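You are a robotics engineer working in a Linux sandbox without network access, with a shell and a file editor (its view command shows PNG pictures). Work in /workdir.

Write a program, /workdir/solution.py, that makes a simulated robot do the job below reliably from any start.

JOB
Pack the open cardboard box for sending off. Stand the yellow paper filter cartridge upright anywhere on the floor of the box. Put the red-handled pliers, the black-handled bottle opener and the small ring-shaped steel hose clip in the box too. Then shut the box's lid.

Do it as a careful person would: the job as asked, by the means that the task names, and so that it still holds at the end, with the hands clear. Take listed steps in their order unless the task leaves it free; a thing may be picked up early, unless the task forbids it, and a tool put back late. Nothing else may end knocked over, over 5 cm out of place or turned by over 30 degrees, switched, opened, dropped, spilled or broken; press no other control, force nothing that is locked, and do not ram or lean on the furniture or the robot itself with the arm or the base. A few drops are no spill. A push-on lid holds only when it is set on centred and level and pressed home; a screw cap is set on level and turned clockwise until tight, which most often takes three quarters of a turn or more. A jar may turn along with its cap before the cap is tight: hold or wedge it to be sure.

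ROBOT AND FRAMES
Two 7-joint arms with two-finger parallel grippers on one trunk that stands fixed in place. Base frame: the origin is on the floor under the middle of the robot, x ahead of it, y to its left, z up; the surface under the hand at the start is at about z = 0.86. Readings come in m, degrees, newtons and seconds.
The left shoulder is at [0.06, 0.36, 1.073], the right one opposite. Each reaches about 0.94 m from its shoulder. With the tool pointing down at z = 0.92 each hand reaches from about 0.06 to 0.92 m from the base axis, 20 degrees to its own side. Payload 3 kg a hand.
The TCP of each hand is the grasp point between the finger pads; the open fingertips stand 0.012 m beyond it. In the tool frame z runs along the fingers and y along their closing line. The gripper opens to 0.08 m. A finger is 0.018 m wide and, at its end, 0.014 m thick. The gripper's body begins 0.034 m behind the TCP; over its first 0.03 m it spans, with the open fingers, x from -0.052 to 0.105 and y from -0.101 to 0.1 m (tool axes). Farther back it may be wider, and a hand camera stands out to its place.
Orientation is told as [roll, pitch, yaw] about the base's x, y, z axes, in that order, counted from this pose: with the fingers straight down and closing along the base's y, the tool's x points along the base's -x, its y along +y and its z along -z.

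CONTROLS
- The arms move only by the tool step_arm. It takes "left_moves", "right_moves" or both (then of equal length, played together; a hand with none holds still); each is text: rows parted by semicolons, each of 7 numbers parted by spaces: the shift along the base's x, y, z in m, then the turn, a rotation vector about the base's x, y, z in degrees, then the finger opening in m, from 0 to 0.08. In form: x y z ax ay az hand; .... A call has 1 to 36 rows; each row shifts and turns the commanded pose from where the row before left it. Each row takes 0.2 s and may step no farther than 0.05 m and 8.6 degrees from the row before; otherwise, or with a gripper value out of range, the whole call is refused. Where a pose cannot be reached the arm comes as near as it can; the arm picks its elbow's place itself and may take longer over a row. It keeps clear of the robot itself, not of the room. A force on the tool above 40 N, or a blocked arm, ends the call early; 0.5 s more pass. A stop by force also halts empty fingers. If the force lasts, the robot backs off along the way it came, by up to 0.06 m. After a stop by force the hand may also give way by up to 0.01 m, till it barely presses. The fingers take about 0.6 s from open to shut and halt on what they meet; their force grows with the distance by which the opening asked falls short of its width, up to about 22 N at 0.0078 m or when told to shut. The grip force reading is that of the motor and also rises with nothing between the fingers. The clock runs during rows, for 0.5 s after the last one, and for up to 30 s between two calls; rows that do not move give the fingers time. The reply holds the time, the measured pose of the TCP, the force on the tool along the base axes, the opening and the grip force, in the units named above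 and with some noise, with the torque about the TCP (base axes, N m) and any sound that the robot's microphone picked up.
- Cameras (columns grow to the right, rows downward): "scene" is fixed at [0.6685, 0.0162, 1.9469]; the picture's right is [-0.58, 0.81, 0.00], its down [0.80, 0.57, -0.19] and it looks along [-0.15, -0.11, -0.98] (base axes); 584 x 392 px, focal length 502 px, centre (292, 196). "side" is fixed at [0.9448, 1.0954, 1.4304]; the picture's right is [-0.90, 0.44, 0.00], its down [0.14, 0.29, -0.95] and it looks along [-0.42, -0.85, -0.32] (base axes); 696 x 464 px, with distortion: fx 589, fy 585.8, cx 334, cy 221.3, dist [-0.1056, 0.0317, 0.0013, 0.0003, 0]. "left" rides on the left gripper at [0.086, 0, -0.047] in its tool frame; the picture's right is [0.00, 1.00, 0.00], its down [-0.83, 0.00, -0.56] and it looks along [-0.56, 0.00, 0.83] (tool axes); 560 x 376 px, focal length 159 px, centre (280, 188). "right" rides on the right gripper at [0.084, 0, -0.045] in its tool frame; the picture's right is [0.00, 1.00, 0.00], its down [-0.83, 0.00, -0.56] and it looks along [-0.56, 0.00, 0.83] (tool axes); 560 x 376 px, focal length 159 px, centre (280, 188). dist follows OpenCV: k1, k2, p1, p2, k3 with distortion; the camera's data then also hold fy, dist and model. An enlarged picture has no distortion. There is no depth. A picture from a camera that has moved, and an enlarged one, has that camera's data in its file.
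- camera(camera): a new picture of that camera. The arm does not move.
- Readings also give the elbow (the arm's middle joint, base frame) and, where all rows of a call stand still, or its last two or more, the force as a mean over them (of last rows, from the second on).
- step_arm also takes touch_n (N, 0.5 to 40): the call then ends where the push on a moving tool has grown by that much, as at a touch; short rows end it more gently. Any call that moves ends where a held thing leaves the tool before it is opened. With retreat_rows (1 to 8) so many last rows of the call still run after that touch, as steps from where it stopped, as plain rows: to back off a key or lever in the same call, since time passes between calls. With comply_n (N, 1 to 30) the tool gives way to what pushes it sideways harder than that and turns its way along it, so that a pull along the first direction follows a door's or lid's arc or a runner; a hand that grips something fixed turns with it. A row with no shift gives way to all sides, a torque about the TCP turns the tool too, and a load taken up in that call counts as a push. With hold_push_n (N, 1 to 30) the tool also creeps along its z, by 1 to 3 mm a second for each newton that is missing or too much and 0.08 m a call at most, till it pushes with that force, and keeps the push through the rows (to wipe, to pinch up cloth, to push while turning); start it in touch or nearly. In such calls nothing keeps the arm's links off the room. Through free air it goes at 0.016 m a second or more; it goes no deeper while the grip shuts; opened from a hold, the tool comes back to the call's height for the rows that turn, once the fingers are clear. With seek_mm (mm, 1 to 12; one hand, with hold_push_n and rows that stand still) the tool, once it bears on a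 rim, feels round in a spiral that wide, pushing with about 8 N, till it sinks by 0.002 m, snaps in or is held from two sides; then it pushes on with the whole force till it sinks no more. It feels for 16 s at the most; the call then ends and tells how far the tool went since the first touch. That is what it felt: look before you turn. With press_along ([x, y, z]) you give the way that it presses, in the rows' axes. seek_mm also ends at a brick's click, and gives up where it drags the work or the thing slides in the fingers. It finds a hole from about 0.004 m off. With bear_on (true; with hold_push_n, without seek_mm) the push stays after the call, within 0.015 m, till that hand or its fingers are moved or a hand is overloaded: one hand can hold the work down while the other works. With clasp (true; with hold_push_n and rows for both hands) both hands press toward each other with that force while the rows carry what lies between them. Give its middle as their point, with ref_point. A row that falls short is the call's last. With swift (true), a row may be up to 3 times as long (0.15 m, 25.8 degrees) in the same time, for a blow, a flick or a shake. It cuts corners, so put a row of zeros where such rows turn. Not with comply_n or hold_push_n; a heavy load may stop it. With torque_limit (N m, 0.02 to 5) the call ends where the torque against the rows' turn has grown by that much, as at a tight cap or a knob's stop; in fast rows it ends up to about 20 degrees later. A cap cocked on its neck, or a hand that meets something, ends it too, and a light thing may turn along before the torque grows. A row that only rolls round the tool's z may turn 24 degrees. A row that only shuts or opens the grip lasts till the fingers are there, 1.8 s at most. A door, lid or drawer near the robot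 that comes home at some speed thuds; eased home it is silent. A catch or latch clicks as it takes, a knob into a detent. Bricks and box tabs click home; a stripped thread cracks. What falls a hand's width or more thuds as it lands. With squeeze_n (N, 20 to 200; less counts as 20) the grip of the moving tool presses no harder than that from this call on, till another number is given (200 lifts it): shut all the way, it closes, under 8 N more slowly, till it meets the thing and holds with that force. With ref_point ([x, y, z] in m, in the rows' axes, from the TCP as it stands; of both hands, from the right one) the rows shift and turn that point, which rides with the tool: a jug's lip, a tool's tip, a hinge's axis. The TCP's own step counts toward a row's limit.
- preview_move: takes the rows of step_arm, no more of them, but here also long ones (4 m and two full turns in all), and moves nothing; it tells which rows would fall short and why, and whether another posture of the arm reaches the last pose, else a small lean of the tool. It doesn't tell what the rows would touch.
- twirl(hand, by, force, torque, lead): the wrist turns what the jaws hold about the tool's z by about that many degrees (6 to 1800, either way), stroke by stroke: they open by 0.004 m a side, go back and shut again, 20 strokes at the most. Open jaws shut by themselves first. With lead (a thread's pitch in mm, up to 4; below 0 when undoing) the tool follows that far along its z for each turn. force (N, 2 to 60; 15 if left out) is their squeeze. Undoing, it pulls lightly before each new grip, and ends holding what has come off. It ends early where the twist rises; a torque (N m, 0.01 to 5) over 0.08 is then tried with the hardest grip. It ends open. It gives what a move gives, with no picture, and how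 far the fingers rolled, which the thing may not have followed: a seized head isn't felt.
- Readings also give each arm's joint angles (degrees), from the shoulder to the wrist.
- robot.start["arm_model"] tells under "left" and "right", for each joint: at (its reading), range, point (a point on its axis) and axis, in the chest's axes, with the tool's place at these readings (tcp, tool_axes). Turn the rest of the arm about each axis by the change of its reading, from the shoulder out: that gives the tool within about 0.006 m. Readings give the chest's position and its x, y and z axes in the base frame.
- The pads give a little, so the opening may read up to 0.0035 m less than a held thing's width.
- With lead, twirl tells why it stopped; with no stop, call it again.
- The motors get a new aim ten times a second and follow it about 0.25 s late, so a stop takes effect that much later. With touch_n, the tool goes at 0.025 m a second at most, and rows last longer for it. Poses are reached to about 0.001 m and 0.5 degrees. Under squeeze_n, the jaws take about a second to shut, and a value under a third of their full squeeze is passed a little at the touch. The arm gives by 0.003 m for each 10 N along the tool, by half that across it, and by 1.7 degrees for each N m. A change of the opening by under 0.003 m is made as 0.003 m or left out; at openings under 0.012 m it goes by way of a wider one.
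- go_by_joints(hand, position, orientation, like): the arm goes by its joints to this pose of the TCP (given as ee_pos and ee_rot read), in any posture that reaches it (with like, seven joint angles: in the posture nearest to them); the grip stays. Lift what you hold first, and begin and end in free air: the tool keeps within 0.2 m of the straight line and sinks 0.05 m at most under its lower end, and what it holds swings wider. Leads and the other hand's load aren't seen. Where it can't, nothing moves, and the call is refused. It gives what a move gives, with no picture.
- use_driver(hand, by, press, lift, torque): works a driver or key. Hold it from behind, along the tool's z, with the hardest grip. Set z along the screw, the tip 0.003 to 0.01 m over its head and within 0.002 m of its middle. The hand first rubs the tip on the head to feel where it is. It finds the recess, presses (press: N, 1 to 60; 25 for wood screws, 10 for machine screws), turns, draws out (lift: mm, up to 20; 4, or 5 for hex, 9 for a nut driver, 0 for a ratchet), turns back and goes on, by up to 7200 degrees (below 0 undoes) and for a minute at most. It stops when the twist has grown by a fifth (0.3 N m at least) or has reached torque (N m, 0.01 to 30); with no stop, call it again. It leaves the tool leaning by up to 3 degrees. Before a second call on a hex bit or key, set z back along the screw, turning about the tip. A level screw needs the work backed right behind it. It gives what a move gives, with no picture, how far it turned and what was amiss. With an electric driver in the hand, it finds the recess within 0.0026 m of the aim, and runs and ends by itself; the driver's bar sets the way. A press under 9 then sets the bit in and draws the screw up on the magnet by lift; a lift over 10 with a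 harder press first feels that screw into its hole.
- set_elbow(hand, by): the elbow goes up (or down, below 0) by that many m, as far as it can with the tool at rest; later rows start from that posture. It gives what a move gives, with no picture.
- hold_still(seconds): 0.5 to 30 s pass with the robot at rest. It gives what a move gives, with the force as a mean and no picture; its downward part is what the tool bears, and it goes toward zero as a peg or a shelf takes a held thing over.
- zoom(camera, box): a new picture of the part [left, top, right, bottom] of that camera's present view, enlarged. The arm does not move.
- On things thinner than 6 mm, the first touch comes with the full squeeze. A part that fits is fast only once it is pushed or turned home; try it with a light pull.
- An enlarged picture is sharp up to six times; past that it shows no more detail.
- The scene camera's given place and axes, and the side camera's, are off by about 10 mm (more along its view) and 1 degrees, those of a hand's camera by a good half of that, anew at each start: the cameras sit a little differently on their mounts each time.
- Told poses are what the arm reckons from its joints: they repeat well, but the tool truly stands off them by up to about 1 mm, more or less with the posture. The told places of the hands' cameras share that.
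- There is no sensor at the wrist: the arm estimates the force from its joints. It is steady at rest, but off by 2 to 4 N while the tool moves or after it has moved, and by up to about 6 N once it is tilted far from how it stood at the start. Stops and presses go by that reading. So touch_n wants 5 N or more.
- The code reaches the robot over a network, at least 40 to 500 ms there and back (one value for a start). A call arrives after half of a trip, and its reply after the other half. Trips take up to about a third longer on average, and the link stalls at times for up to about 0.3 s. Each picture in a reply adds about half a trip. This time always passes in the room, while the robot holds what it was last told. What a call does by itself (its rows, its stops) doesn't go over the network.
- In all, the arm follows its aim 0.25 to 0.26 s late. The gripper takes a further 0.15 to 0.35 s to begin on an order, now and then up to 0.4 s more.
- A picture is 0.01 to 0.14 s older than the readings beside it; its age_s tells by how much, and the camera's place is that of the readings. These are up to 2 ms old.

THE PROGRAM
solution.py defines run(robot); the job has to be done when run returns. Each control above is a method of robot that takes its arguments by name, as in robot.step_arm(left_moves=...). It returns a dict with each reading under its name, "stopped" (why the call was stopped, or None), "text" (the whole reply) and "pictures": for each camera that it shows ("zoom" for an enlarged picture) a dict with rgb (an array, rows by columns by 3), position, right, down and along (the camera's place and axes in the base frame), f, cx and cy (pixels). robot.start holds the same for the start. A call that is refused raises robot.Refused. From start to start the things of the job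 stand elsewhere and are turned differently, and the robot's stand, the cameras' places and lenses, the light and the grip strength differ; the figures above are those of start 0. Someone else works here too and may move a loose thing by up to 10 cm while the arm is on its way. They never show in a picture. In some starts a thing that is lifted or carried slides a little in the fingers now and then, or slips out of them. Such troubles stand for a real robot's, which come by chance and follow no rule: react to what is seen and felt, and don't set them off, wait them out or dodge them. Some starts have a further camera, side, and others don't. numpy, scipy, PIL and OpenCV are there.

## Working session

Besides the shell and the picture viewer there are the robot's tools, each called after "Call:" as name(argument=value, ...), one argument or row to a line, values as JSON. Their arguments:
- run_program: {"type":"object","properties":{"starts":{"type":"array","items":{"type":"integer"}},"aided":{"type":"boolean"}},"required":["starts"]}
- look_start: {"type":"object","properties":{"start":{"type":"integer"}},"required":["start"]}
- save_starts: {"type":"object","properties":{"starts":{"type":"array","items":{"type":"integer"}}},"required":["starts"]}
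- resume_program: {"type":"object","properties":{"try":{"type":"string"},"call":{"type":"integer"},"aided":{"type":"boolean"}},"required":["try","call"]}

Start 0 reads:
time_s: 0.0
left_ee_pos: [0.5282, 0.1225, 1.2629]
left_ee_rot: [0.0, 0.0, 0.0]
left_contact_force: [0.0, 0.0, 0.0]
left_wrist_torque: [0.0, 0.0, 0.0]
left_opening: 0.08
left_grasp_force: 0.0
left_joint angles: [21.4, -5.6, 5.2, 96.7, 0.5, 88.8, 26.5]
left_elbow: [0.105, 0.3339, 1.3951]
right_ee_pos: [0.6083, -0.326, 1.1948]
right_ee_rot: [0.0, 0.0, 0.0]
right_contact_force: [0.0, 0.0, 0.0]
right_wrist_torque: [0.0, 0.0, 0.0]
right_opening: 0.08
right_grasp_force: 0.0
right_joint angles: [1.3, -2.5, 2.2, 103.2, 0.1, 79.3, 3.4]
right_elbow: [0.1279, -0.355, 1.392]
chest position: [0.0001, -0.0001, 1.0729]
chest axes: [[1.0, 0.0, 0.0], [0.0, 1.0, 0.0], [0.0, 0.0, 1.0]]
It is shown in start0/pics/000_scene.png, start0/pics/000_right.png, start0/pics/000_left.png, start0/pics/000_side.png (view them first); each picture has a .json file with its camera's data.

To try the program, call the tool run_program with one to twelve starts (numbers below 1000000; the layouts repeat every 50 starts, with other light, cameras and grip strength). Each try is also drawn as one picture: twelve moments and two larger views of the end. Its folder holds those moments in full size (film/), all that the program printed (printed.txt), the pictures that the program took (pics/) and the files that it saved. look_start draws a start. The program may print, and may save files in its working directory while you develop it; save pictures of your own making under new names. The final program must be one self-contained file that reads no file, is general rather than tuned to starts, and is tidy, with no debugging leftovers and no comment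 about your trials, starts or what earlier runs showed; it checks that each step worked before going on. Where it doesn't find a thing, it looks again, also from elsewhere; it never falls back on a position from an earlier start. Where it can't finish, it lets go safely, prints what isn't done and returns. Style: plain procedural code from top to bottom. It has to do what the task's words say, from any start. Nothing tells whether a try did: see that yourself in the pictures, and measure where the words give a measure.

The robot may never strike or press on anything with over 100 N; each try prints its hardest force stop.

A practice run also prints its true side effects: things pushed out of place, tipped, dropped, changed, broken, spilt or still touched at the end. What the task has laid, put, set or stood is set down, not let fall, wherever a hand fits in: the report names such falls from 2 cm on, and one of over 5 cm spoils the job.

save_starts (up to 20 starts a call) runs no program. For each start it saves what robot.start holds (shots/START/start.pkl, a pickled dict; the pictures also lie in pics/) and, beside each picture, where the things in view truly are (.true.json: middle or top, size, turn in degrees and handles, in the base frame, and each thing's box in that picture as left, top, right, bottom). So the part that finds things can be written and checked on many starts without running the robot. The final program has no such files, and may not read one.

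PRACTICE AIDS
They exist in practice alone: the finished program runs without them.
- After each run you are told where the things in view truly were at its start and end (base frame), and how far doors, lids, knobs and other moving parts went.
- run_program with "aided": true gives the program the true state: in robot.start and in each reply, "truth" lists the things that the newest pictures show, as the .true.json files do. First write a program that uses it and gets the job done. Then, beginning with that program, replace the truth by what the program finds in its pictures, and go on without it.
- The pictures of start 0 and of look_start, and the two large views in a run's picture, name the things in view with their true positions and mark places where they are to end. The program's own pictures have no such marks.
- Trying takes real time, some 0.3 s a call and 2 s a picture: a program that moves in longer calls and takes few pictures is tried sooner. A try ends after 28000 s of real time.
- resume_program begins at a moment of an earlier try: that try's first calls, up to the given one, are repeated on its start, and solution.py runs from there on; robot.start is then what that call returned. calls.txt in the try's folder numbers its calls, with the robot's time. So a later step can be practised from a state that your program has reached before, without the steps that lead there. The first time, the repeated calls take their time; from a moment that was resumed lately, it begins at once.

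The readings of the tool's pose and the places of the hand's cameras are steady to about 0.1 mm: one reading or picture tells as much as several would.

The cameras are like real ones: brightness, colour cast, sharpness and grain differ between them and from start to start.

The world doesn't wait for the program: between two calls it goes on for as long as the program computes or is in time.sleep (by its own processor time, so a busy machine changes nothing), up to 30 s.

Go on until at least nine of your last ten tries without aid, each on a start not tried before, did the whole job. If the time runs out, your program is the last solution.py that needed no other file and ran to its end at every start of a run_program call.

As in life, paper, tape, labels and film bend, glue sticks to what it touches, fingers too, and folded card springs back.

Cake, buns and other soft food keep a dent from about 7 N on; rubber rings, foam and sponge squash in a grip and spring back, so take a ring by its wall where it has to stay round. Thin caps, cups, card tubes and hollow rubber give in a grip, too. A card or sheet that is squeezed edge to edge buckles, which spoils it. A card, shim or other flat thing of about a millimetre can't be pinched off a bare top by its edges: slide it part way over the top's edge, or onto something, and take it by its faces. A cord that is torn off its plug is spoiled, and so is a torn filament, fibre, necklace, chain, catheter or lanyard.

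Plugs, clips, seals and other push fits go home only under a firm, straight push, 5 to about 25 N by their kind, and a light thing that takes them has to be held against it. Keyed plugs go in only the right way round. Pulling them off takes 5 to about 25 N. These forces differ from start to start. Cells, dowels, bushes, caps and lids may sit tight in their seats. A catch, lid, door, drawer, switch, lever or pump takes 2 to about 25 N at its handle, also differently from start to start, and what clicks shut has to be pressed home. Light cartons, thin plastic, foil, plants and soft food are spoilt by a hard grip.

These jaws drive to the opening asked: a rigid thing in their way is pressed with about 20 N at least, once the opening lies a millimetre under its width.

```bash
cd /workdir; ls -laR . | head -50; cat start0/pics/*.json
```

```text
.:
total 16
drwxr-xr-x  4 agent agent 4096 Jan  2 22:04 .
drwxr-xr-x 22 root  root  4096 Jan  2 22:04 ..
drwxr-xr-x  2 agent agent 4096 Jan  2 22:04 pics
drwxr-xr-x  3 agent agent 4096 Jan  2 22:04 start0

./pics:
total 8
drwxr-xr-x 2 agent agent 4096 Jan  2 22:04 .
drwxr-xr-x 4 agent agent 4096 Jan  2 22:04 ..

./start0:
total 12
drwxr-xr-x 3 agent agent 4096 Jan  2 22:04 .
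drwxr-xr-x 4 agent agent 4096 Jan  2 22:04 ..
drwxr-xr-x 2 agent agent 4096 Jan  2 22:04 pics

./start0/pics:
total 1380
drwxr-xr-x 2 agent agent   4096 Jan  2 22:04 .
drwxr-xr-x 3 agent agent   4096 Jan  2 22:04 ..
-rw-r--r-- 1 agent agent    195 Jan  1  1970 000_left.json
-rw-r--r-- 1 agent agent 319518 Jan  1  1970 000_left.png
-rw-r--r-- 1 agent agent    193 Jan  1  1970 000_right.json
-rw-r--r-- 1 agent agent 258446 Jan  1  1970 000_right.png
-rw-r--r-- 1 agent agent    198 Jan  1  1970 000_scene.json
-rw-r--r-- 1 agent agent 375633 Jan  1  1970 000_scene.png
-rw-r--r-- 1 agent agent    275 Jan  1  1970 000_side.json
-rw-r--r-- 1 agent agent 423489 Jan  1  1970 000_side.png
{"position": [0.4426, 0.1214, 1.3092], "right": [0.0002, 1.0, 0.0006], "down": [0.8273, -0.0005, 0.5617], "along": [0.5617, 0.0004, -0.8273], "f": 158.6, "cx": 280.0, "cy": 188.0, "age_s": 0.034}{"position": [0.5242, -0.3268, 1.2405], "right": [-0.0004, 1.0, -0.0004], "down": [0.8271, 0.0005, 0.562], "along": [0.562, -0.0, -0.8271], "f": 158.6, "cx": 280.0, "cy": 188.0, "age_s": 0.043}{"position": [0.6685, 0.0162, 1.9469], "right": [-0.5835, 0.8121, 0.0], "down": [0.7979, 0.5732, -0.1864], "along": [-0.1514, -0.1088, -0.9825], "f": 502.0, "cx": 292.0, "cy": 196.0, "age_s": 0.107}{"position": [0.9448, 1.0954, 1.4304], "right": [-0.896, 0.4441, 0.0], "down": [0.1436, 0.2897, -0.9463], "along": [-0.4202, -0.8479, -0.3234], "f": 589.0, "cx": 334.0, "cy": 221.3, "fy": 585.8, "dist": [-0.1056, 0.0317, 0.0013, 0.0003, 0], "model": "radial", "age_s": 0.089}
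```

View /workdir/start0/pics/000_scene.png

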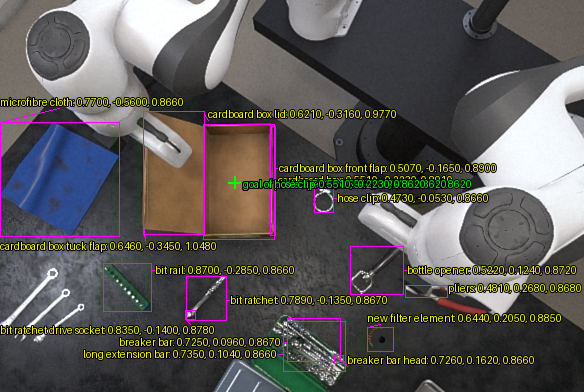

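View /workdir/start0/pics/000_right.png

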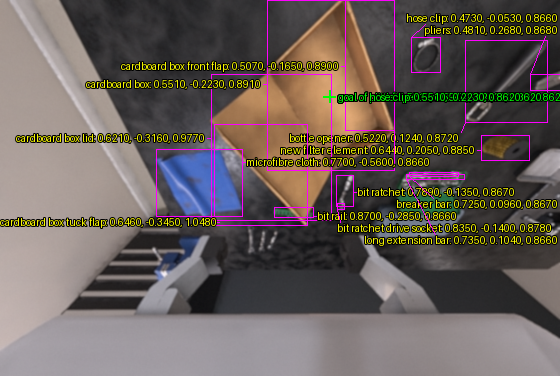

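View /workdir/start0/pics/000_left.png

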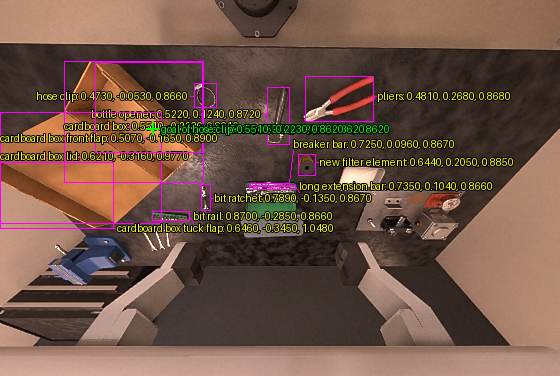

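View /workdir/start0/pics/000_side.png

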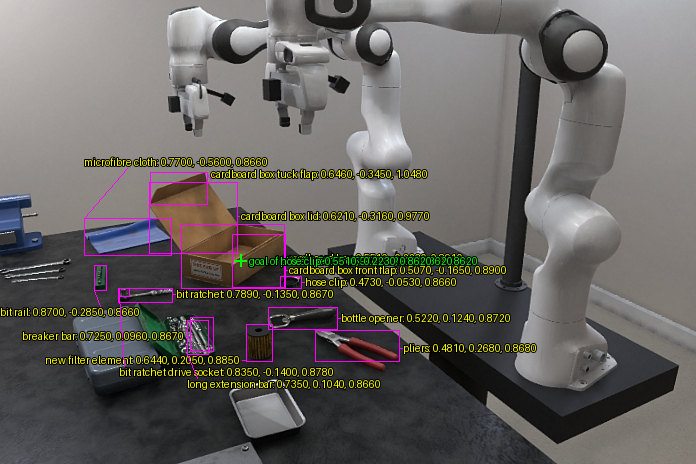

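Call:
save_starts(
  starts=[0,1,2,3,4,5,6,7,8,9,10,11,12,13,14,15,16,17,18,19],
)

```text
shots/0: start.pkl, pics/000_scene.true.json, pics/000_right.true.json, pics/000_left.true.json, pics/000_side.true.json
shots/1: start.pkl, pics/000_scene.true.json, pics/000_right.true.json, pics/000_left.true.json, pics/000_side.true.json
shots/2: start.pkl, pics/000_scene.true.json, pics/000_right.true.json, pics/000_left.true.json, pics/000_side.true.json
shots/3: start.pkl, pics/000_scene.true.json, pics/000_right.true.json, pics/000_left.true.json, pics/000_side.true.json
shots/4: start.pkl, pics/000_scene.true.json, pics/000_right.true.json, pics/000_left.true.json, pics/000_side.true.json
shots/5: start.pkl, pics/000_scene.true.json, pics/000_right.true.json, pics/000_left.true.json, pics/000_side.true.json
shots/6: start.pkl, pics/000_scene.true.json, pics/000_right.true.json, pics/000_left.true.json, pics/000_side.true.json
shots/7: start.pkl, pics/000_scene.true.json, pics/000_right.true.json, pics/000_left.true.json, pics/000_side.true.json
shots/8: start.pkl, pics/000_scene.true.json, pics/000_right.true.json, pics/000_left.true.json, pics/000_side.true.json
shots/9: start.pkl, pics/000_scene.true.json, pics/000_right.true.json, pics/000_left.true.json, pics/000_side.true.json
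shots/10: start.pkl, pics/000_scene.true.json, pics/000_right.true.json, pics/000_left.true.json, pics/000_side.true.json
shots/11: start.pkl, pics/000_scene.true.json, pics/000_right.true.json, pics/000_left.true.json, pics/000_side.true.json
shots/12: start.pkl, pics/000_scene.true.json, pics/000_right.true.json, pics/000_left.true.json, pics/000_side.true.json
shots/13: start.pkl, pics/000_scene.true.json, pics/000_right.true.json, pics/000_left.true.json, pics/000_side.true.json
shots/14: start.pkl, pics/000_scene.true.json, pics/000_right.true.json, pics/000_left.true.json, pics/000_side.true.json
shots/15: start.pkl, pics/000_scene.true.json, pics/000_right.true.json, pics/000_left.true.json, pics/000_side.true.json
shots/16: start.pkl, pics/000_scene.true.json, pics/000_right.true.json, pics/000_left.true.json, pics/000_side.true.json
shots/17: start.pkl, pics/000_scene.true.json, pics/000_right.true.json, pics/000_left.true.json, pics/000_side.true.json
shots/18: start.pkl, pics/000_scene.true.json, pics/000_right.true.json, pics/000_left.true.json, pics/000_side.true.json
shots/19: start.pkl, pics/000_scene.true.json, pics/000_right.true.json, pics/000_left.true.json, pics/000_side.true.json
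```

```bash
cd /workdir; nproc; free -g; python3 -c "import cv2, scipy, numpy, PIL; print(cv2.__version__, scipy.__version__, numpy.__version__, PIL.__version__)"; python3 --version; pip list 2>/dev/null | head -50; which gcc g++
```

```text
2
               total        used        free      shared  buff/cache   available
Mem:               3           0           3           0           0           3
Swap:              0           0           0
4.12.0 1.16.1 2.3.5 12.3.0
Python 3.13.15which: no gcc in (/usr/local/sbin:/usr/local/bin:/usr/sbin:/usr/bin:/sbin:/bin)
which: no g++ in (/usr/local/sbin:/usr/local/bin:/usr/sbin:/usr/bin:/sbin:/bin)
```

```bash
cd /workdir; ls shots/0 shots/0/pics; cat shots/0/pics/000_scene.true.json; echo; python3 -c "
import pickle
d=pickle.load(open('shots/0/start.pkl','rb'))
for k,v in d.items():
    if k=='pictures':
        for c,p in v.items(): print(c,{a:(b.shape if hasattr(b,'shape') else b) for a,b in p.items()})
    else: print(k,':',v)
"
```

```text
shots/0:
pics
start.pkl

shots/0/pics:
000_left.json
000_left.png
000_left.true.json
000_right.json
000_right.png
000_right.true.json
000_scene.json
000_scene.png
000_scene.true.json
000_side.json
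000_side.png
000_side.true.json
{"time_s": 0.0, "things": [{"name": "new filter element", "centre": [0.644, 0.205, 0.885], "size": [0.044, 0.044, 0.05], "yaw": 33.0, "tilt": 0, "foot_top_z": [0.86, 0.91], "box": [367, 327, 393, 351]}, {"name": "cardboard box", "top": [0.551, -0.223, 0.862], "size": [0.23, 0.132], "yaw": -143.0}, {"name": "pliers", "centre": [0.481, 0.268, 0.868], "size": [0.173, 0.04, 0.016], "yaw": -67.0, "tilt": 1, "foot_top_z": [0.858, 0.877], "handles": [[0.472, 0.308, 0.867]], "box": [405, 285, 447, 297]}, {"name": "bottle opener", "centre": [0.522, 0.124, 0.872], "size": [0.14, 0.041, 0.023], "yaw": -12.0, "tilt": 0, "foot_top_z": [0.86, 0.883], "handles": [[0.492, 0.131, 0.871]], "box": [350, 246, 403, 294]}, {"name": "hose clip", "centre": [0.473, -0.053, 0.866], "size": [0.042, 0.049, 0.012], "yaw": -69.0, "tilt": 0, "foot_top_z": [0.86, 0.872], "box": [314, 188, 333, 212]}, {"name": "cardboard box lid", "centre": [0.621, -0.316, 0.977], "handles": [[0.649, -0.351, 1.03]], "moves": "turns", "axis": [0.8, 0.61, 0.0], "pivot": [0.594, -0.28, 0.924], "now": 130.1, "shut_open": [0.0, 170.0], "box": [143, 111, 204, 234]}, {"name": "cardboard box tuck flap", "centre": [0.646, -0.345, 1.048], "handles": [[0.642, -0.342, 1.063]], "moves": "turns", "axis": [-0.8, -0.61, 0.0], "pivot": [0.649, -0.351, 1.03], "now": 59.0, "shut_open": [0.0, 100.0], "box": [143, 147, 147, 225]}, {"name": "cardboard box", "centre": [0.551, -0.223, 0.891], "size": [0.236, 0.143, 0.062], "yaw": -143.0, "tilt": 0, "foot_top_z": [0.86, 0.922], "box": [203, 124, 274, 239]}, {"name": "cardboard box front flap", "centre": [0.507, -0.165, 0.89], "handles": [[0.507, -0.165, 0.915]], "moves": "turns", "axis": [-0.8, -0.61, 0.0], "pivot": [0.507, -0.165, 0.862], "now": 0.0, "shut_open":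 [0.0, 88.0], "box": [270, 126, 275, 235]}, {"name": "bit rail", "centre": [0.87, -0.285, 0.866], "size": [0.124, 0.022, 0.012], "yaw": -98.0, "tilt": 0, "foot_top_z": [0.86, 0.872], "box": [103, 263, 151, 311]}, {"name": "bit ratchet", "centre": [0.789, -0.135, 0.867], "size": [0.115, 0.023, 0.012], "yaw": -6.0, "tilt": 1, "foot_top_z": [0.86, 0.874], "box": [186, 276, 226, 320]}, {"name": "bit ratchet drive socket", "centre": [0.835, -0.14, 0.878], "moves": "turns", "axis": [-0.02, -0.01, 1.0], "pivot": [0.835, -0.14, 0.868], "now": 0.0, "shut_open": [0.0, 360.0], "box": [185, 310, 195, 319]}, {"name": "microfibre cloth", "centre": [0.77, -0.56, 0.866], "corners": [[0.881, -0.638, 0.864], [0.856, -0.453, 0.863], [0.658, -0.482, 0.863], [0.684, -0.655, 0.863]], "top_z": 0.887, "own_corners": [[0.658, -0.482, 0.863], [0.684, -0.655, 0.863], [0.881, -0.638, 0.864], [0.856, -0.453, 0.863]], "lies_open": 0.95, "box": [0, 122, 119, 236]}, {"name": "breaker bar", "centre": [0.725, 0.096, 0.867], "size": [0.012, 0.012, 0.129], "yaw": 89.0, "tilt": 91, "foot_top_z": [0.86, 0.874], "box": [287, 318, 340, 361]}, {"name": "breaker bar head", "centre": [0.726, 0.162, 0.866], "handles": [[0.726, 0.167, 0.866]], "moves": "turns", "axis": [1.0, -0.01, 0.0], "pivot": [0.726, 0.156, 0.866], "now": -0.0, "shut_open": [0.0, 90.0], "box": [334, 355, 343, 363]}, {"name": "long extension bar", "centre": [0.735, 0.104, 0.866], "size": [0.012, 0.012, 0.152], "yaw": -174.0, "tilt": 91, "foot_top_z": [0.859, 0.874], "box": [283, 321, 345, 371]}]}
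stopped : None
text : time_s: 0.0
left_ee_pos: [0.5282, 0.1225, 1.2629]
left_ee_rot: [0.0, 0.0, 0.0]
left_contact_force: [0.0, 0.0, 0.0]
left_wrist_torque: [0.0, 0.0, 0.0]
left_opening: 0.08
left_grasp_force: 0.0
left_joint angles: [21.4, -5.6, 5.2, 96.7, 0.5, 88.8, 26.5]
left_elbow: [0.105, 0.3339, 1.3951]
right_ee_pos: [0.6083, -0.326, 1.1948]
right_ee_rot: [0.0, 0.0, 0.0]
right_contact_force: [0.0, 0.0, 0.0]
right_wrist_torque: [0.0, 0.0, 0.0]
right_opening: 0.08
right_grasp_force: 0.0
right_joint angles: [1.3, -2.5, 2.2, 103.2, 0.1, 79.3, 3.4]
right_elbow: [0.1279, -0.355, 1.392]
chest position: [0.0001, -0.0001, 1.0729]
chest axes: [[1.0, 0.0, 0.0], [0.0, 1.0, 0.0], [0.0, 0.0, 1.0]]
time_s : 0.0
left_ee_pos : [0.5282, 0.1225, 1.2629]
left_ee_rot : [0.0, 0.0, 0.0]
left_contact_force : [0.0, 0.0, 0.0]
left_wrist_torque : [0.0, 0.0, 0.0]
left_opening : 0.08
left_grasp_force : 0.0
left_joint angles : [21.4, -5.6, 5.2, 96.7, 0.5, 88.8, 26.5]
left_elbow : [0.105, 0.3339, 1.3951]
right_ee_pos : [0.6083, -0.326, 1.1948]
right_ee_rot : [0.0, 0.0, 0.0]
right_contact_force : [0.0, 0.0, 0.0]
right_wrist_torque : [0.0, 0.0, 0.0]
right_opening : 0.08
right_grasp_force : 0.0
right_joint angles : [1.3, -2.5, 2.2, 103.2, 0.1, 79.3, 3.4]
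right_elbow : [0.1279, -0.355, 1.392]
chest position : [0.0001, -0.0001, 1.0729]
chest axes : [[1.0, 0.0, 0.0], [0.0, 1.0, 0.0], [0.0, 0.0, 1.0]]
scene {'position': (3,), 'right': (3,), 'down': (3,), 'along': (3,), 'f': 502.0, 'cx': 292.0, 'cy': 196.0, 'age_s': 0.107, 'rgb': (392, 584, 3)}
right {'position': (3,), 'right': (3,), 'down': (3,), 'along': (3,), 'f': 158.6, 'cx': 280.0, 'cy': 188.0, 'age_s': 0.043, 'rgb': (376, 560, 3)}
left {'position': (3,), 'right': (3,), 'down': (3,), 'along': (3,), 'f': 158.6, 'cx': 280.0, 'cy': 188.0, 'age_s': 0.034, 'rgb': (376, 560, 3)}
side {'position': (3,), 'right': (3,), 'down': (3,), 'along': (3,), 'f': 589.0, 'cx': 334.0, 'cy': 221.3, 'fy': 585.8, 'dist': (5,), 'model': 'radial', 'age_s': 0.089, 'rgb': (464, 696, 3)}
arm_model : {'left': {'at': [21.36, -5.55, 5.17, 96.73, 0.5, 88.84, 26.52], 'range': [[-164.0, 164.0], [-99.0, 99.0], [-164.0, 164.0], [6.0, 174.0], [-164.0, 164.0], [-33.0, 179.0], [-209.0, 119.0]], 'point': [[0.06, 0.36, 0.0], [0.06, 0.36, 0.0], [0.0315, 0.3711, 0.3145], [0.105, 0.3344, 0.3225], [0.4498, 0.1617, 0.3969], [0.4498, 0.1617, 0.3969], [0.5285, 0.1225, 0.2899]], 'axis': [[0.0, 0.0, -1.0], [0.3642, 0.9313, 0.0], [0.0901, -0.0352, -0.9953], [0.4463, 0.8948, 0.0087], [-0.8947, 0.4461, 0.0209], [0.4462, 0.8949, 0.0], [0.0005, -0.0003, 1.0]], 'slides': [False, False, False, False, False, False, False], 'tcp': [0.5284, 0.1225, 0.1899], 'tool_axes': [[-1.0, -0.0003, 0.0005], [-0.0003, 1.0, 0.0003], [-0.0005, 0.0003, -1.0]]}, 'right': {'at': [1.32, -2.5, 2.17, 103.19, 0.08, 79.32, 3.44], 'range': [[-164.0, 164.0], [-99.0, 99.0], [-164.0, 164.0], [6.0, 174.0], [-164.0, 164.0], [-33.0, 179.0], [-209.0, 119.0]], 'point': [[0.06, -0.36, 0.0], [0.06, -0.36, 0.0], [0.0462, -0.3603, 0.3157], [0.1285, -0.3553, 0.3193],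 [0.5204, -0.3313, 0.3291], [0.5204, -0.3313, 0.3291], [0.6082, -0.326, 0.2221]], 'axis': [[0.0, 0.0, 1.0], [-0.0231, 0.9997, 0.0], [-0.0436, -0.001, 0.999], [-0.061, 0.9981, -0.0017], [0.9808, 0.0596, -0.1855], [-0.0607, 0.9982, -0.0004], [-0.0001, -0.0004, -1.0]], 'slides': [False, False, False, False, False, False, False], 'tcp': [0.6082, -0.3261, 0.1221], 'tool_axes': [[-1.0, -0.0007, 0.0001], [-0.0007, 1.0, -0.0004], [-0.0001, -0.0004, -1.0]]}}
```

Call:
save_starts(
  starts=[20,21,22,23,24,25,26,27,28,29],
)

```text
shots/20: start.pkl, pics/000_scene.true.json, pics/000_right.true.json, pics/000_left.true.json, pics/000_side.true.json
shots/21: start.pkl, pics/000_scene.true.json, pics/000_right.true.json, pics/000_left.true.json, pics/000_side.true.json
shots/22: start.pkl, pics/000_scene.true.json, pics/000_right.true.json, pics/000_left.true.json, pics/000_side.true.json
shots/23: start.pkl, pics/000_scene.true.json, pics/000_right.true.json, pics/000_left.true.json, pics/000_side.true.json
shots/24: start.pkl, pics/000_scene.true.json, pics/000_right.true.json, pics/000_left.true.json, pics/000_side.true.json
shots/25: start.pkl, pics/000_scene.true.json, pics/000_right.true.json, pics/000_left.true.json, pics/000_side.true.json
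shots/26: start.pkl, pics/000_scene.true.json, pics/000_right.true.json, pics/000_left.true.json, pics/000_side.true.json
shots/27: start.pkl, pics/000_scene.true.json, pics/000_right.true.json, pics/000_left.true.json, pics/000_side.true.json
shots/28: start.pkl, pics/000_scene.true.json, pics/000_right.true.json, pics/000_left.true.json, pics/000_side.true.json
shots/29: start.pkl, pics/000_scene.true.json, pics/000_right.true.json, pics/000_left.true.json, pics/000_side.true.json
```

```bash
cd /workdir; mkdir -p dev; cat > dev/common.py <<'E'
import json, pickle, glob, os, numpy as np, cv2
def truth(s):
    T={}
    for f in glob.glob(f'/workdir/shots/{s}/pics/*.true.json'):
        for t in json.load(open(f))['things']:
            k=t['name']+(' floor' if 'top' in t else '')
            T.setdefault(k,t)
    return T
def start(s): return pickle.load(open(f'/workdir/shots/{s}/start.pkl','rb'))
E
cd dev; python3 -c "
from common import *
for s in range(30):
    T=truth(s); d=start(s)
    b=T['cardboard box']; f=T.get('cardboard box floor'); l=T['cardboard box lid']; k=T.get('cardboard box tuck flap',{})
    print(s,list(d['pictures'])[3:], 'box',b['centre'],b['size'],b['yaw'],f and f['size'],'lid',l['now'],l['pivot'],'tuck',k.get('now'),'ff',T.get('cardboard box front flap',{}).get('now'))
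    for n in ['new filter element','pliers','bottle opener','hose clip']:
        t=T.get(n)
        print('     ',n,t and (t['centre'],t['size'],t['yaw'],t['tilt'],t['foot_top_z']))
    print('     ', [n for n in T if 'cardboard' not in n and n not in ['new filter element','pliers','bottle opener','hose clip']])
"
```

```text
0 ['side'] box [0.551, -0.223, 0.891] [0.236, 0.143, 0.062] -143.0 [0.23, 0.132] lid 130.1 [0.594, -0.28, 0.924] tuck 59.0 ff 0.0
      new filter element ([0.644, 0.205, 0.885], [0.044, 0.044, 0.05], 33.0, 0, [0.86, 0.91])
      pliers ([0.481, 0.268, 0.868], [0.173, 0.04, 0.016], -67.0, 1, [0.858, 0.877])
      bottle opener ([0.522, 0.124, 0.872], [0.14, 0.041, 0.023], -12.0, 0, [0.86, 0.883])
      hose clip ([0.473, -0.053, 0.866], [0.042, 0.049, 0.012], -69.0, 0, [0.86, 0.872])
      ['bit rail', 'bit ratchet', 'bit ratchet drive socket', 'microfibre cloth', 'breaker bar', 'breaker bar head', 'long extension bar']
1 ['side'] box [0.545, -0.38, 0.891] [0.236, 0.143, 0.062] -125.0 [0.23, 0.132] lid 130.1 [0.604, -0.421, 0.924] tuck 59.0 ff 0.0
      new filter element ([0.481, -0.079, 0.885], [0.044, 0.044, 0.05], 60.0, 0, [0.86, 0.91])
      pliers ([0.577, 0.318, 0.868], [0.173, 0.04, 0.016], 127.0, 1, [0.858, 0.877])
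      bottle opener ([0.642, 0.027, 0.872], [0.14, 0.041, 0.023], -63.0, 0, [0.86, 0.883])
      hose clip ([0.6, -0.094, 0.866], [0.042, 0.049, 0.012], -42.0, 0, [0.86, 0.872])
      []
2 ['side'] box [0.576, -0.176, 0.891] [0.236, 0.143, 0.062] 94.0 [0.23, 0.132] lid 130.1 [0.505, -0.182, 0.924] tuck 59.0 ff 0.0
      new filter element ([0.479, 0.069, 0.885], [0.044, 0.044, 0.05], 36.0, 0, [0.86, 0.91])
      pliers ([0.496, 0.298, 0.868], [0.173, 0.04, 0.016], -138.0, 1, [0.858, 0.877])
      bottle opener ([0.66, 0.134, 0.872], [0.14, 0.041, 0.023], 137.0, 0, [0.86, 0.883])
      hose clip ([0.668, 0.023, 0.866], [0.042, 0.049, 0.012], 94.0, 0, [0.86, 0.872])
      []
3 ['side'] box [0.527, -0.339, 0.891] [0.236, 0.143, 0.062] 149.0 [0.23, 0.132] lid 130.1 [0.491, -0.401, 0.924] tuck 59.0 ff 0.0
      new filter element ([0.526, 0.067, 0.885], [0.044, 0.044, 0.05], -114.0, 0, [0.86, 0.91])
      pliers ([0.544, 0.389, 0.868], [0.173, 0.04, 0.016], 75.0, 1, [0.858, 0.877])
      bottle opener ([0.628, 0.289, 0.872], [0.14, 0.041, 0.023], -85.0, 0, [0.86, 0.883])
      hose clip ([0.619, 0.151, 0.866], [0.042, 0.049, 0.012], 108.0, 0, [0.86, 0.872])
      []
4 ['side'] box [0.539, -0.181, 0.891] [0.236, 0.143, 0.062] -73.0 [0.23, 0.132] lid 130.1 [0.607, -0.16, 0.924] tuck 59.0 ff 0.0
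      new filter element ([0.435, 0.015, 0.885], [0.044, 0.044, 0.05], 86.0, 0, [0.86, 0.91])
      pliers ([0.418, 0.304, 0.868], [0.173, 0.04, 0.016], 75.0, 1, [0.858, 0.877])
      bottle opener ([0.594, 0.439, 0.872], [0.14, 0.041, 0.023], 72.0, 0, [0.86, 0.883])
      hose clip ([0.633, 0.196, 0.866], [0.042, 0.049, 0.012], -66.0, 0, [0.86, 0.872])
      ['breaker bar head', 'breaker bar', 'long extension bar', 'medium extension bar', 'ratchet', 'socket tin', 'ratchet reversing dial']
5 ['side'] box [0.593, -0.3, 0.891] [0.236, 0.143, 0.062] -104.0 [0.23, 0.132] lid 130.1 [0.662, -0.317, 0.924] tuck 59.0 ff 0.0
      new filter element ([0.459, -0.083, 0.885], [0.044, 0.044, 0.05], 56.0, 0, [0.86, 0.91])
      pliers ([0.542, 0.471, 0.868], [0.173, 0.04, 0.016], -35.0, 1, [0.858, 0.877])
      bottle opener ([0.529, 0.088, 0.872], [0.14, 0.041, 0.023], -79.0, 0, [0.86, 0.883])
      hose clip ([0.668, -0.104, 0.866], [0.042, 0.049, 0.012], 73.0, 0, [0.86, 0.872])
      ['breaker bar', 'long extension bar', 'short extension bar', 'ratchet reversing dial', 'ratchet', 'breaker bar head', 'medium extension bar']Traceback (most recent call last):
  File "<string>", line 5, in <module>
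    b=T['cardboard box']; f=T.get('cardboard box floor'); l=T['cardboard box lid']; k=T.get('cardboard box tuck flap',{})
      ~^^^^^^^^^^^^^^^^^
KeyError: 'cardboard box'
```

```bash
cd /workdir/dev; python3 -c "
from common import *
for s in range(30):
    T=truth(s); d=start(s)
    b=T.get('cardboard box',{}); f=T.get('cardboard box floor',{}); l=T.get('cardboard box lid',{}); k=T.get('cardboard box tuck flap',{})
    print(s,list(d['pictures'])[3:], 'box',b.get('centre'),b.get('size'),b.get('yaw'),'lid',l.get('now'),k.get('now'),T.get('cardboard box front flap',{}).get('now'), end=' | ')
    for n in ['new filter element','pliers','bottle opener','hose clip']:
        t=T.get(n)
        print(n[:3],t and (t['centre'][:2],int(t['yaw'])),end=' ')
    print()
    
for s in range(30):
    T=truth(s); d=start(s)
    print(s,d['left_ee_pos'],d['right_ee_pos'],d['left_ee_rot'],d['chest position'],d['pictures']['scene']['position'],d['pictures']['scene']['f'],d['pictures']['scene']['rgb'].shape,d['pictures']['left']['f'],d['pictures']['left']['rgb'].shape, 'dist' in d['pictures']['scene'], 'dist' in d['pictures']['left'], set(tuple(T[n]['size']) for n in ['new filter element','pliers','bottle opener','hose clip'] if n in T)<= {(0.044, 0.044, 0.05),(0.173, 0.04, 0.016),(0.14, 0.041, 0.023),(0.042, 0.049, 0.012)})
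"
python3 -c "
from common import *
for g in range(2):
    ims=[]
    for s in range(g*12,g*12+12):
        im=start(s)['pictures']['scene']['rgb'][:,:,::-1].copy(); im=cv2.resize(im,(584,392)); cv2.putText(im,str(s),(5,25),0,0.9,(0,255,255),2); ims.append(im)
    cv2.imwrite(f'/workdir/dev/m{g}.png',np.vstack([np.hstack(ims[i:i+3]) for i in range(0,12,3)]))
"
```

```text
0 ['side'] box [0.551, -0.223, 0.891] [0.236, 0.143, 0.062] -143.0 lid 130.1 59.0 0.0 | new ([0.644, 0.205], 33) pli ([0.481, 0.268], -67) bot ([0.522, 0.124], -12) hos ([0.473, -0.053], -69) 
1 ['side'] box [0.545, -0.38, 0.891] [0.236, 0.143, 0.062] -125.0 lid 130.1 59.0 0.0 | new ([0.481, -0.079], 60) pli ([0.577, 0.318], 127) bot ([0.642, 0.027], -63) hos ([0.6, -0.094], -42) 
2 ['side'] box [0.576, -0.176, 0.891] [0.236, 0.143, 0.062] 94.0 lid 130.1 59.0 0.0 | new ([0.479, 0.069], 36) pli ([0.496, 0.298], -138) bot ([0.66, 0.134], 137) hos ([0.668, 0.023], 94) 
3 ['side'] box [0.527, -0.339, 0.891] [0.236, 0.143, 0.062] 149.0 lid 130.1 59.0 0.0 | new ([0.526, 0.067], -114) pli ([0.544, 0.389], 75) bot ([0.628, 0.289], -85) hos ([0.619, 0.151], 108) 
4 ['side'] box [0.539, -0.181, 0.891] [0.236, 0.143, 0.062] -73.0 lid 130.1 59.0 0.0 | new ([0.435, 0.015], 86) pli ([0.418, 0.304], 75) bot ([0.594, 0.439], 72) hos ([0.633, 0.196], -66) 
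5 ['side'] box [0.593, -0.3, 0.891] [0.236, 0.143, 0.062] -104.0 lid 130.1 59.0 0.0 | new ([0.459, -0.083], 56) pli ([0.542, 0.471], -35) bot ([0.529, 0.088], -79) hos ([0.668, -0.104], 73) 
6 ['side'] box None None None lid 130.1 59.0 0.0 | new ([0.59, 0.073], -155) pli ([0.497, 0.3], -169) bot ([0.666, 0.143], -85) hos ([0.505, -0.019], 171) 
7 ['side'] box [0.597, -0.27, 0.891] [0.236, 0.143, 0.062] -4.0 lid 130.1 59.0 0.0 | new ([0.546, 0.138], -108) pli ([0.49, 0.357], 108) bot ([0.592, 0.383], 84) hos ([0.657, 0.187], 105) 
8 ['side'] box [0.568, -0.17, 0.891] [0.236, 0.143, 0.062] 113.0 lid 130.1 59.0 0.0 | new ([0.505, 0.221], 32) pli ([0.612, 0.441], 64) bot ([0.665, 0.225], -19) hos ([0.594, 0.123], -1) 
9 ['side'] box [0.596, -0.276, 0.891] [0.236, 0.143, 0.062] 15.0 lid 130.1 59.0 0.0 | new ([0.704, -0.096], -176) pli ([0.65, 0.399], 100) bot ([0.708, 0.133], 169) hos ([0.551, -0.118], -7) 
10 ['side'] box [0.609, -0.143, 0.891] [0.236, 0.143, 0.062] -179.0 lid 130.1 59.0 0.0 | new ([0.577, 0.11], -143) pli ([0.508, 0.317], 83) bot ([0.691, 0.092], 99) hos ([0.471, 0.032], -88) 
11 ['side'] box [0.55, -0.18, 0.891] [0.236, 0.143, 0.062] -77.0 lid 130.1 59.0 -0.0 | new ([0.616, 0.071], 54) pli ([0.567, 0.359], 162) bot ([0.669, 0.232], 145) hos ([0.698, 0.021], -38) 
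12 ['side'] box [0.628, -0.067, 0.891] [0.236, 0.143, 0.062] 89.0 lid 130.1 59.0 0.0 | new ([0.447, 0.176], 180) pli ([0.503, 0.406], -103) bot ([0.632, 0.132], -48) hos ([0.484, -0.005], 138) 
13 ['side'] box [0.567, -0.247, 0.891] [0.236, 0.143, 0.062] 36.0 lid 130.1 59.0 0.0 | new ([0.543, 0.268], 72) pli ([0.469, 0.222], 86) bot ([0.672, 0.07], 172) hos ([0.535, 0.104], -13) 
14 ['side'] box [0.574, -0.283, 0.891] [0.236, 0.143, 0.062] -163.0 lid 130.1 59.0 0.0 | new ([0.511, 0.123], -164) pli ([0.571, 0.343], -29) bot ([0.671, 0.105], 143) hos ([0.662, -0.027], 52) 
15 ['side'] box [0.553, -0.156, 0.891] [0.236, 0.143, 0.062] 107.0 lid 130.1 59.0 0.0 | new ([0.467, 0.088], -109) pli ([0.539, 0.386], -91) bot ([0.588, 0.223], 44) hos ([0.64, 0.079], -115) 
16 ['side'] box [0.594, -0.331, 0.891] [0.236, 0.143, 0.062] -88.0 lid 130.1 59.0 0.0 | new ([0.5, 0.074], -133) pli ([0.537, 0.408], 154) bot ([0.612, 0.245], 36) hos ([0.668, -0.136], -22) 
17 ['side'] box [0.502, -0.289, 0.891] [0.236, 0.143, 0.062] 56.0 lid 130.1 59.0 0.0 | new ([0.431, 0.099], 133) pli ([0.446, 0.235], 75) bot ([0.626, 0.249], 173) hos ([0.635, 0.046], 120) 
18 ['side'] box [0.587, -0.125, 0.891] [0.236, 0.143, 0.062] 36.0 lid 130.1 59.0 0.0 | new ([0.52, 0.115], 103) pli ([0.587, 0.322], 12) bot ([0.714, 0.226], -13) hos ([0.586, 0.047], 74) 
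19 ['side'] box None None None lid 130.1 59.0 0.0 | new ([0.495, 0.107], -151) pli ([0.428, 0.427], -57) bot ([0.602, 0.295], 92) hos ([0.608, 0.061], -16) 
20 ['side'] box [0.583, -0.252, 0.891] [0.236, 0.143, 0.062] -139.0 lid 130.1 59.0 0.0 | new ([0.445, 0.124], -150) pli ([0.502, 0.398], -119) bot ([0.558, 0.216], -111) hos ([0.517, -0.018], 160) 
21 ['side'] box [0.616, -0.126, 0.891] [0.236, 0.143, 0.062] 159.0 lid 130.1 59.0 0.0 | new ([0.63, 0.223], 95) pli ([0.59, 0.452], -37) bot ([0.701, 0.28], 86) hos ([0.641, 0.027], -22) 
22 ['side'] box [0.568, -0.282, 0.891] [0.236, 0.143, 0.062] 75.0 lid 130.1 59.0 0.0 | new ([0.674, 0.208], 47) pli ([0.56, 0.098], 180) bot ([0.61, 0.352], 45) hos ([0.674, -0.012], 50) 
23 ['side'] box [0.556, -0.255, 0.891] [0.236, 0.143, 0.062] 161.0 lid 130.1 59.0 0.0 | new ([0.529, -0.086], -36) pli ([0.55, 0.12], -102) bot ([0.575, 0.357], -12) hos ([0.614, -0.083], 74) 
24 ['side'] box [0.571, -0.213, 0.891] [0.236, 0.143, 0.062] -113.0 lid 130.1 59.0 0.0 | new ([0.599, 0.048], -179) pli ([0.497, 0.173], 151) bot ([0.653, 0.287], 89) hos ([0.503, -0.019], -6) 
25 ['side'] box [0.678, -0.109, 0.891] [0.236, 0.143, 0.062] -163.0 lid 130.1 59.0 None | new ([0.666, 0.091], -17) pli ([0.509, 0.319], 99) bot ([0.666, 0.322], 71) hos ([0.742, 0.133], 169) 
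26 ['side'] box [0.657, -0.321, 0.891] [0.236, 0.143, 0.062] 146.0 lid 130.1 59.0 0.0 | new ([0.519, -0.098], 138) pli ([0.501, 0.306], -99) bot ([0.611, 0.399], -123) hos ([0.58, 0.162], 162) 
27 ['side'] box [0.533, -0.344, 0.891] [0.236, 0.143, 0.062] 6.0 lid 130.1 59.0 0.0 | new ([0.433, -0.064], 82) pli ([0.592, 0.135], 178) bot ([0.579, 0.277], -100) hos ([0.476, 0.025], 141) 
28 ['side'] box [0.559, -0.253, 0.891] [0.236, 0.143, 0.062] 133.0 lid 130.1 59.0 0.0 | new ([0.416, 0.132], -94) pli ([0.456, 0.404], -163) bot ([0.578, 0.114], -97) hos ([0.412, -0.071], -59) 
29 ['side'] box [0.692, -0.275, 0.891] [0.236, 0.143, 0.062] -17.0 lid 130.1 59.0 0.0 | new ([0.509, -0.008], 55) pli ([0.549, 0.367], 174) bot ([0.534, 0.212], 177) hos ([0.629, 0.063], -50) 
0 [0.5282, 0.1225, 1.2629] [0.6083, -0.326, 1.1948] [0.0, 0.0, 0.0] [0.0001, -0.0001, 1.0729] [0.6685 0.0162 1.9469] 502.0 (392, 584, 3) 158.6 (376, 560, 3) False False True
1 [0.4786, 0.0777, 1.231] [0.3747, -0.3841, 1.2896] [0.0, 0.0, -0.1] [0.0001, 0.0001, 1.0731] [ 0.5924 -0.1651  2.038 ] 304.2 (392, 584, 3) 158.6 (376, 560, 3) False False True
2 [0.4608, 0.1516, 1.2627] [0.509, -0.2069, 1.2663] [0.0, 0.0, 0.0] [-0.0001, 0.0002, 1.0731] [0.6894 0.1689 1.9058] 412.3 (392, 584, 3) 158.6 (376, 560, 3) False False True
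3 [0.5542, 0.0778, 1.2663] [0.5091, -0.368, 1.2466] [0.0, 0.0, 0.0] [-0.0002, -0.0, 1.0731] [0.4814 0.2989 2.0101] 308.9 (392, 584, 3) 158.6 (376, 560, 3) False False True
4 [0.5114, 0.1906, 1.1994] [0.4871, -0.2582, 1.2405] [0.0, 0.0, 0.0] [0.0, -0.0001, 1.0729] [0.5328 0.0073 2.0014] 389.9 (392, 584, 3) 158.6 (376, 560, 3) False False True
5 [0.5986, 0.0655, 1.243] [0.535, -0.3844, 1.2015] [0.0, 0.0, 0.0] [-0.0002, 0.0001, 1.0729] [ 0.8159 -0.0215  2.0099] 500.4 (392, 584, 3) 158.6 (376, 560, 3) False False True
6 [0.6117, 0.1236, 1.2225] [0.4931, -0.2936, 1.275] [0.0, 0.1, -0.1] [-0.0, 0.0001, 1.0731] [0.8291 0.0734 1.9245] 450.7 (392, 584, 3) 158.6 (376, 560, 3) False False True
7 [0.6185, 0.189, 1.1964] [0.6301, -0.2838, 1.216] [0.0, 0.0, -0.1] [-0.0002, -0.0001, 1.073] [0.3104 0.2928 1.9646] 400.8 (392, 584, 3) 158.6 (376, 560, 3) False False True
8 [0.5215, 0.2271, 1.2725] [0.6157, -0.2181, 1.2332] [0.0, 0.1, 0.0] [-0.0001, 0.0001, 1.0729] [0.8006 0.2255 1.9482] 400.8 (392, 584, 3) 158.6 (376, 560, 3) False False True
9 [0.5815, 0.1597, 1.2304] [0.449, -0.3056, 1.1952] [0.0, 0.0, 0.0] [0.0001, 0.0001, 1.073] [ 0.6212 -0.0105  2.0105] 500.3 (392, 584, 3) 158.6 (376, 560, 3) False False True
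10 [0.59, 0.2611, 1.2112] [0.481, -0.2491, 1.2738] [0.0, 0.0, -0.1] [-0.0, -0.0, 1.0731] [ 0.4028 -0.0992  1.917 ] 508.8 (392, 584, 3) 158.6 (376, 560, 3) False False True
11 [0.4829, 0.238, 1.2716] [0.5796, -0.2713, 1.1937] [-0.1, 0.1, 0.1] [-0.0001, 0.0001, 1.0731] [0.5751 0.0798 1.9425] 337.6 (392, 584, 3) 158.6 (376, 560, 3) False False True
12 [0.4963, 0.2916, 1.21] [0.612, -0.2517, 1.2234] [0.0, 0.0, -0.1] [-0.0, -0.0001, 1.0731] [0.5995 0.8217 1.5831] 466.9 (392, 584, 3) 158.6 (376, 560, 3) False False True
13 [0.5871, 0.1953, 1.2023] [0.5533, -0.277, 1.2874] [0.0, 0.0, 0.0] [-0.0, 0.0, 1.073] [ 0.1562 -0.0225  1.9022] 538.5 (392, 584, 3) 158.6 (376, 560, 3) False False True
14 [0.5712, 0.1408, 1.2559] [0.5568, -0.3828, 1.2605] [0.0, 0.0, 0.0] [0.0, 0.0, 1.073] [ 0.8853 -0.0804  2.2796] 538.5 (392, 584, 3) 158.6 (376, 560, 3) False False True
15 [0.4974, 0.2198, 1.2371] [0.6084, -0.2036, 1.2467] [0.0, 0.0, 0.0] [-0.0001, -0.0, 1.073] [0.7082 0.2345 1.9417] 413.8 (392, 584, 3) 158.6 (376, 560, 3) False False True
16 [0.5195, 0.0975, 1.2252] [0.452, -0.3098, 1.2073] [0.0, 0.1, 0.1] [-0.0, -0.0, 1.0729] [ 0.7702 -0.0733  1.9924] 404.3 (392, 584, 3) 158.6 (376, 560, 3) False False True
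17 [0.477, 0.0878, 1.2154] [0.4946, -0.3269, 1.2203] [0.0, 0.0, 0.0] [-0.0001, 0.0, 1.073] [ 0.7411 -0.1797  2.2824] 538.5 (392, 584, 3) 158.6 (376, 560, 3) False False True
18 [0.589, 0.3211, 1.2059] [0.5832, -0.172, 1.2447] [0.0, 0.0, 0.0] [-0.0, 0.0001, 1.073] [0.7229 0.2034 2.2506] 538.5 (392, 584, 3) 158.6 (376, 560, 3) False False True
19 [0.5227, 0.153, 1.1984] [0.6261, -0.2803, 1.2636] [0.0, 0.1, 0.0] [0.0, 0.0, 1.0729] [0.5072 0.0391 2.0013] 489.7 (392, 584, 3) 158.6 (376, 560, 3) False False True
20 [0.4706, 0.1199, 1.2631] [0.5397, -0.2615, 1.232] [0.1, 0.0, 0.0] [0.0, 0.0002, 1.073] [0.7634 0.0805 2.0004] 447.5 (392, 584, 3) 158.6 (376, 560, 3) False False True
21 [0.5549, 0.241, 1.2835] [0.5351, -0.2249, 1.1881] [0.0, 0.0, 0.0] [-0.0, 0.0, 1.0731] [ 0.6654 -0.1797  1.9413] 427.9 (392, 584, 3) 158.6 (376, 560, 3) False False True
22 [0.5797, 0.2164, 1.2635] [0.4611, -0.2521, 1.2544] [0.0, -0.2, 0.0] [0.0001, -0.0001, 1.0729] [ 0.7288 -0.1409  1.9647] 445.3 (392, 584, 3) 158.6 (376, 560, 3) False False True
23 [0.5182, 0.0661, 1.2539] [0.5245, -0.2989, 1.2854] [0.0, 0.0, 0.0] [-0.0002, 0.0001, 1.073] [ 0.763  -0.2021  1.9006] 476.1 (392, 584, 3) 158.6 (376, 560, 3) False False True
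24 [0.4984, 0.1629, 1.2701] [0.4566, -0.3211, 1.2411] [0.0, 0.0, -0.1] [-0.0001, -0.0001, 1.0732] [ 0.6977 -0.1933  1.9078] 401.2 (392, 584, 3) 158.6 (376, 560, 3) False False True
25 [0.6264, 0.2355, 1.2557] [0.6011, -0.3015, 1.2518] [0.0, 0.0, 0.0] [0.0001, -0.0, 1.0731] [7.1460e-01 1.0000e-04 1.9156e+00] 538.5 (392, 584, 3) 158.6 (376, 560, 3) False False True
26 [0.5933, 0.1945, 1.2303] [0.5283, -0.4091, 1.2012] [0.0, 0.0, 0.0] [-0.0001, -0.0, 1.0732] [ 0.6517 -0.2067  2.0376] 412.0 (392, 584, 3) 158.6 (376, 560, 3) False False True
27 [0.5544, 0.0757, 1.2645] [0.5034, -0.4224, 1.2274] [0.0, 0.0, 0.0] [0.0, -0.0001, 1.0729] [ 0.772  -0.0094  1.9325] 522.9 (392, 584, 3) 158.6 (376, 560, 3) False False True
28 [0.5495, 0.1891, 1.2522] [0.559, -0.3008, 1.2067] [0.0, 0.0, 0.0] [-0.0002, 0.0, 1.0733] [0.6357 0.1467 2.0096] 481.3 (392, 584, 3) 158.6 (376, 560, 3) False False True
29 [0.5273, 0.198, 1.2365] [0.5234, -0.303, 1.2905] [0.0, 0.1, 0.1] [-0.0001, -0.0, 1.073] [0.5983 0.0682 2.0301] 339.3 (392, 584, 3) 158.6 (376, 560, 3) False False True
```

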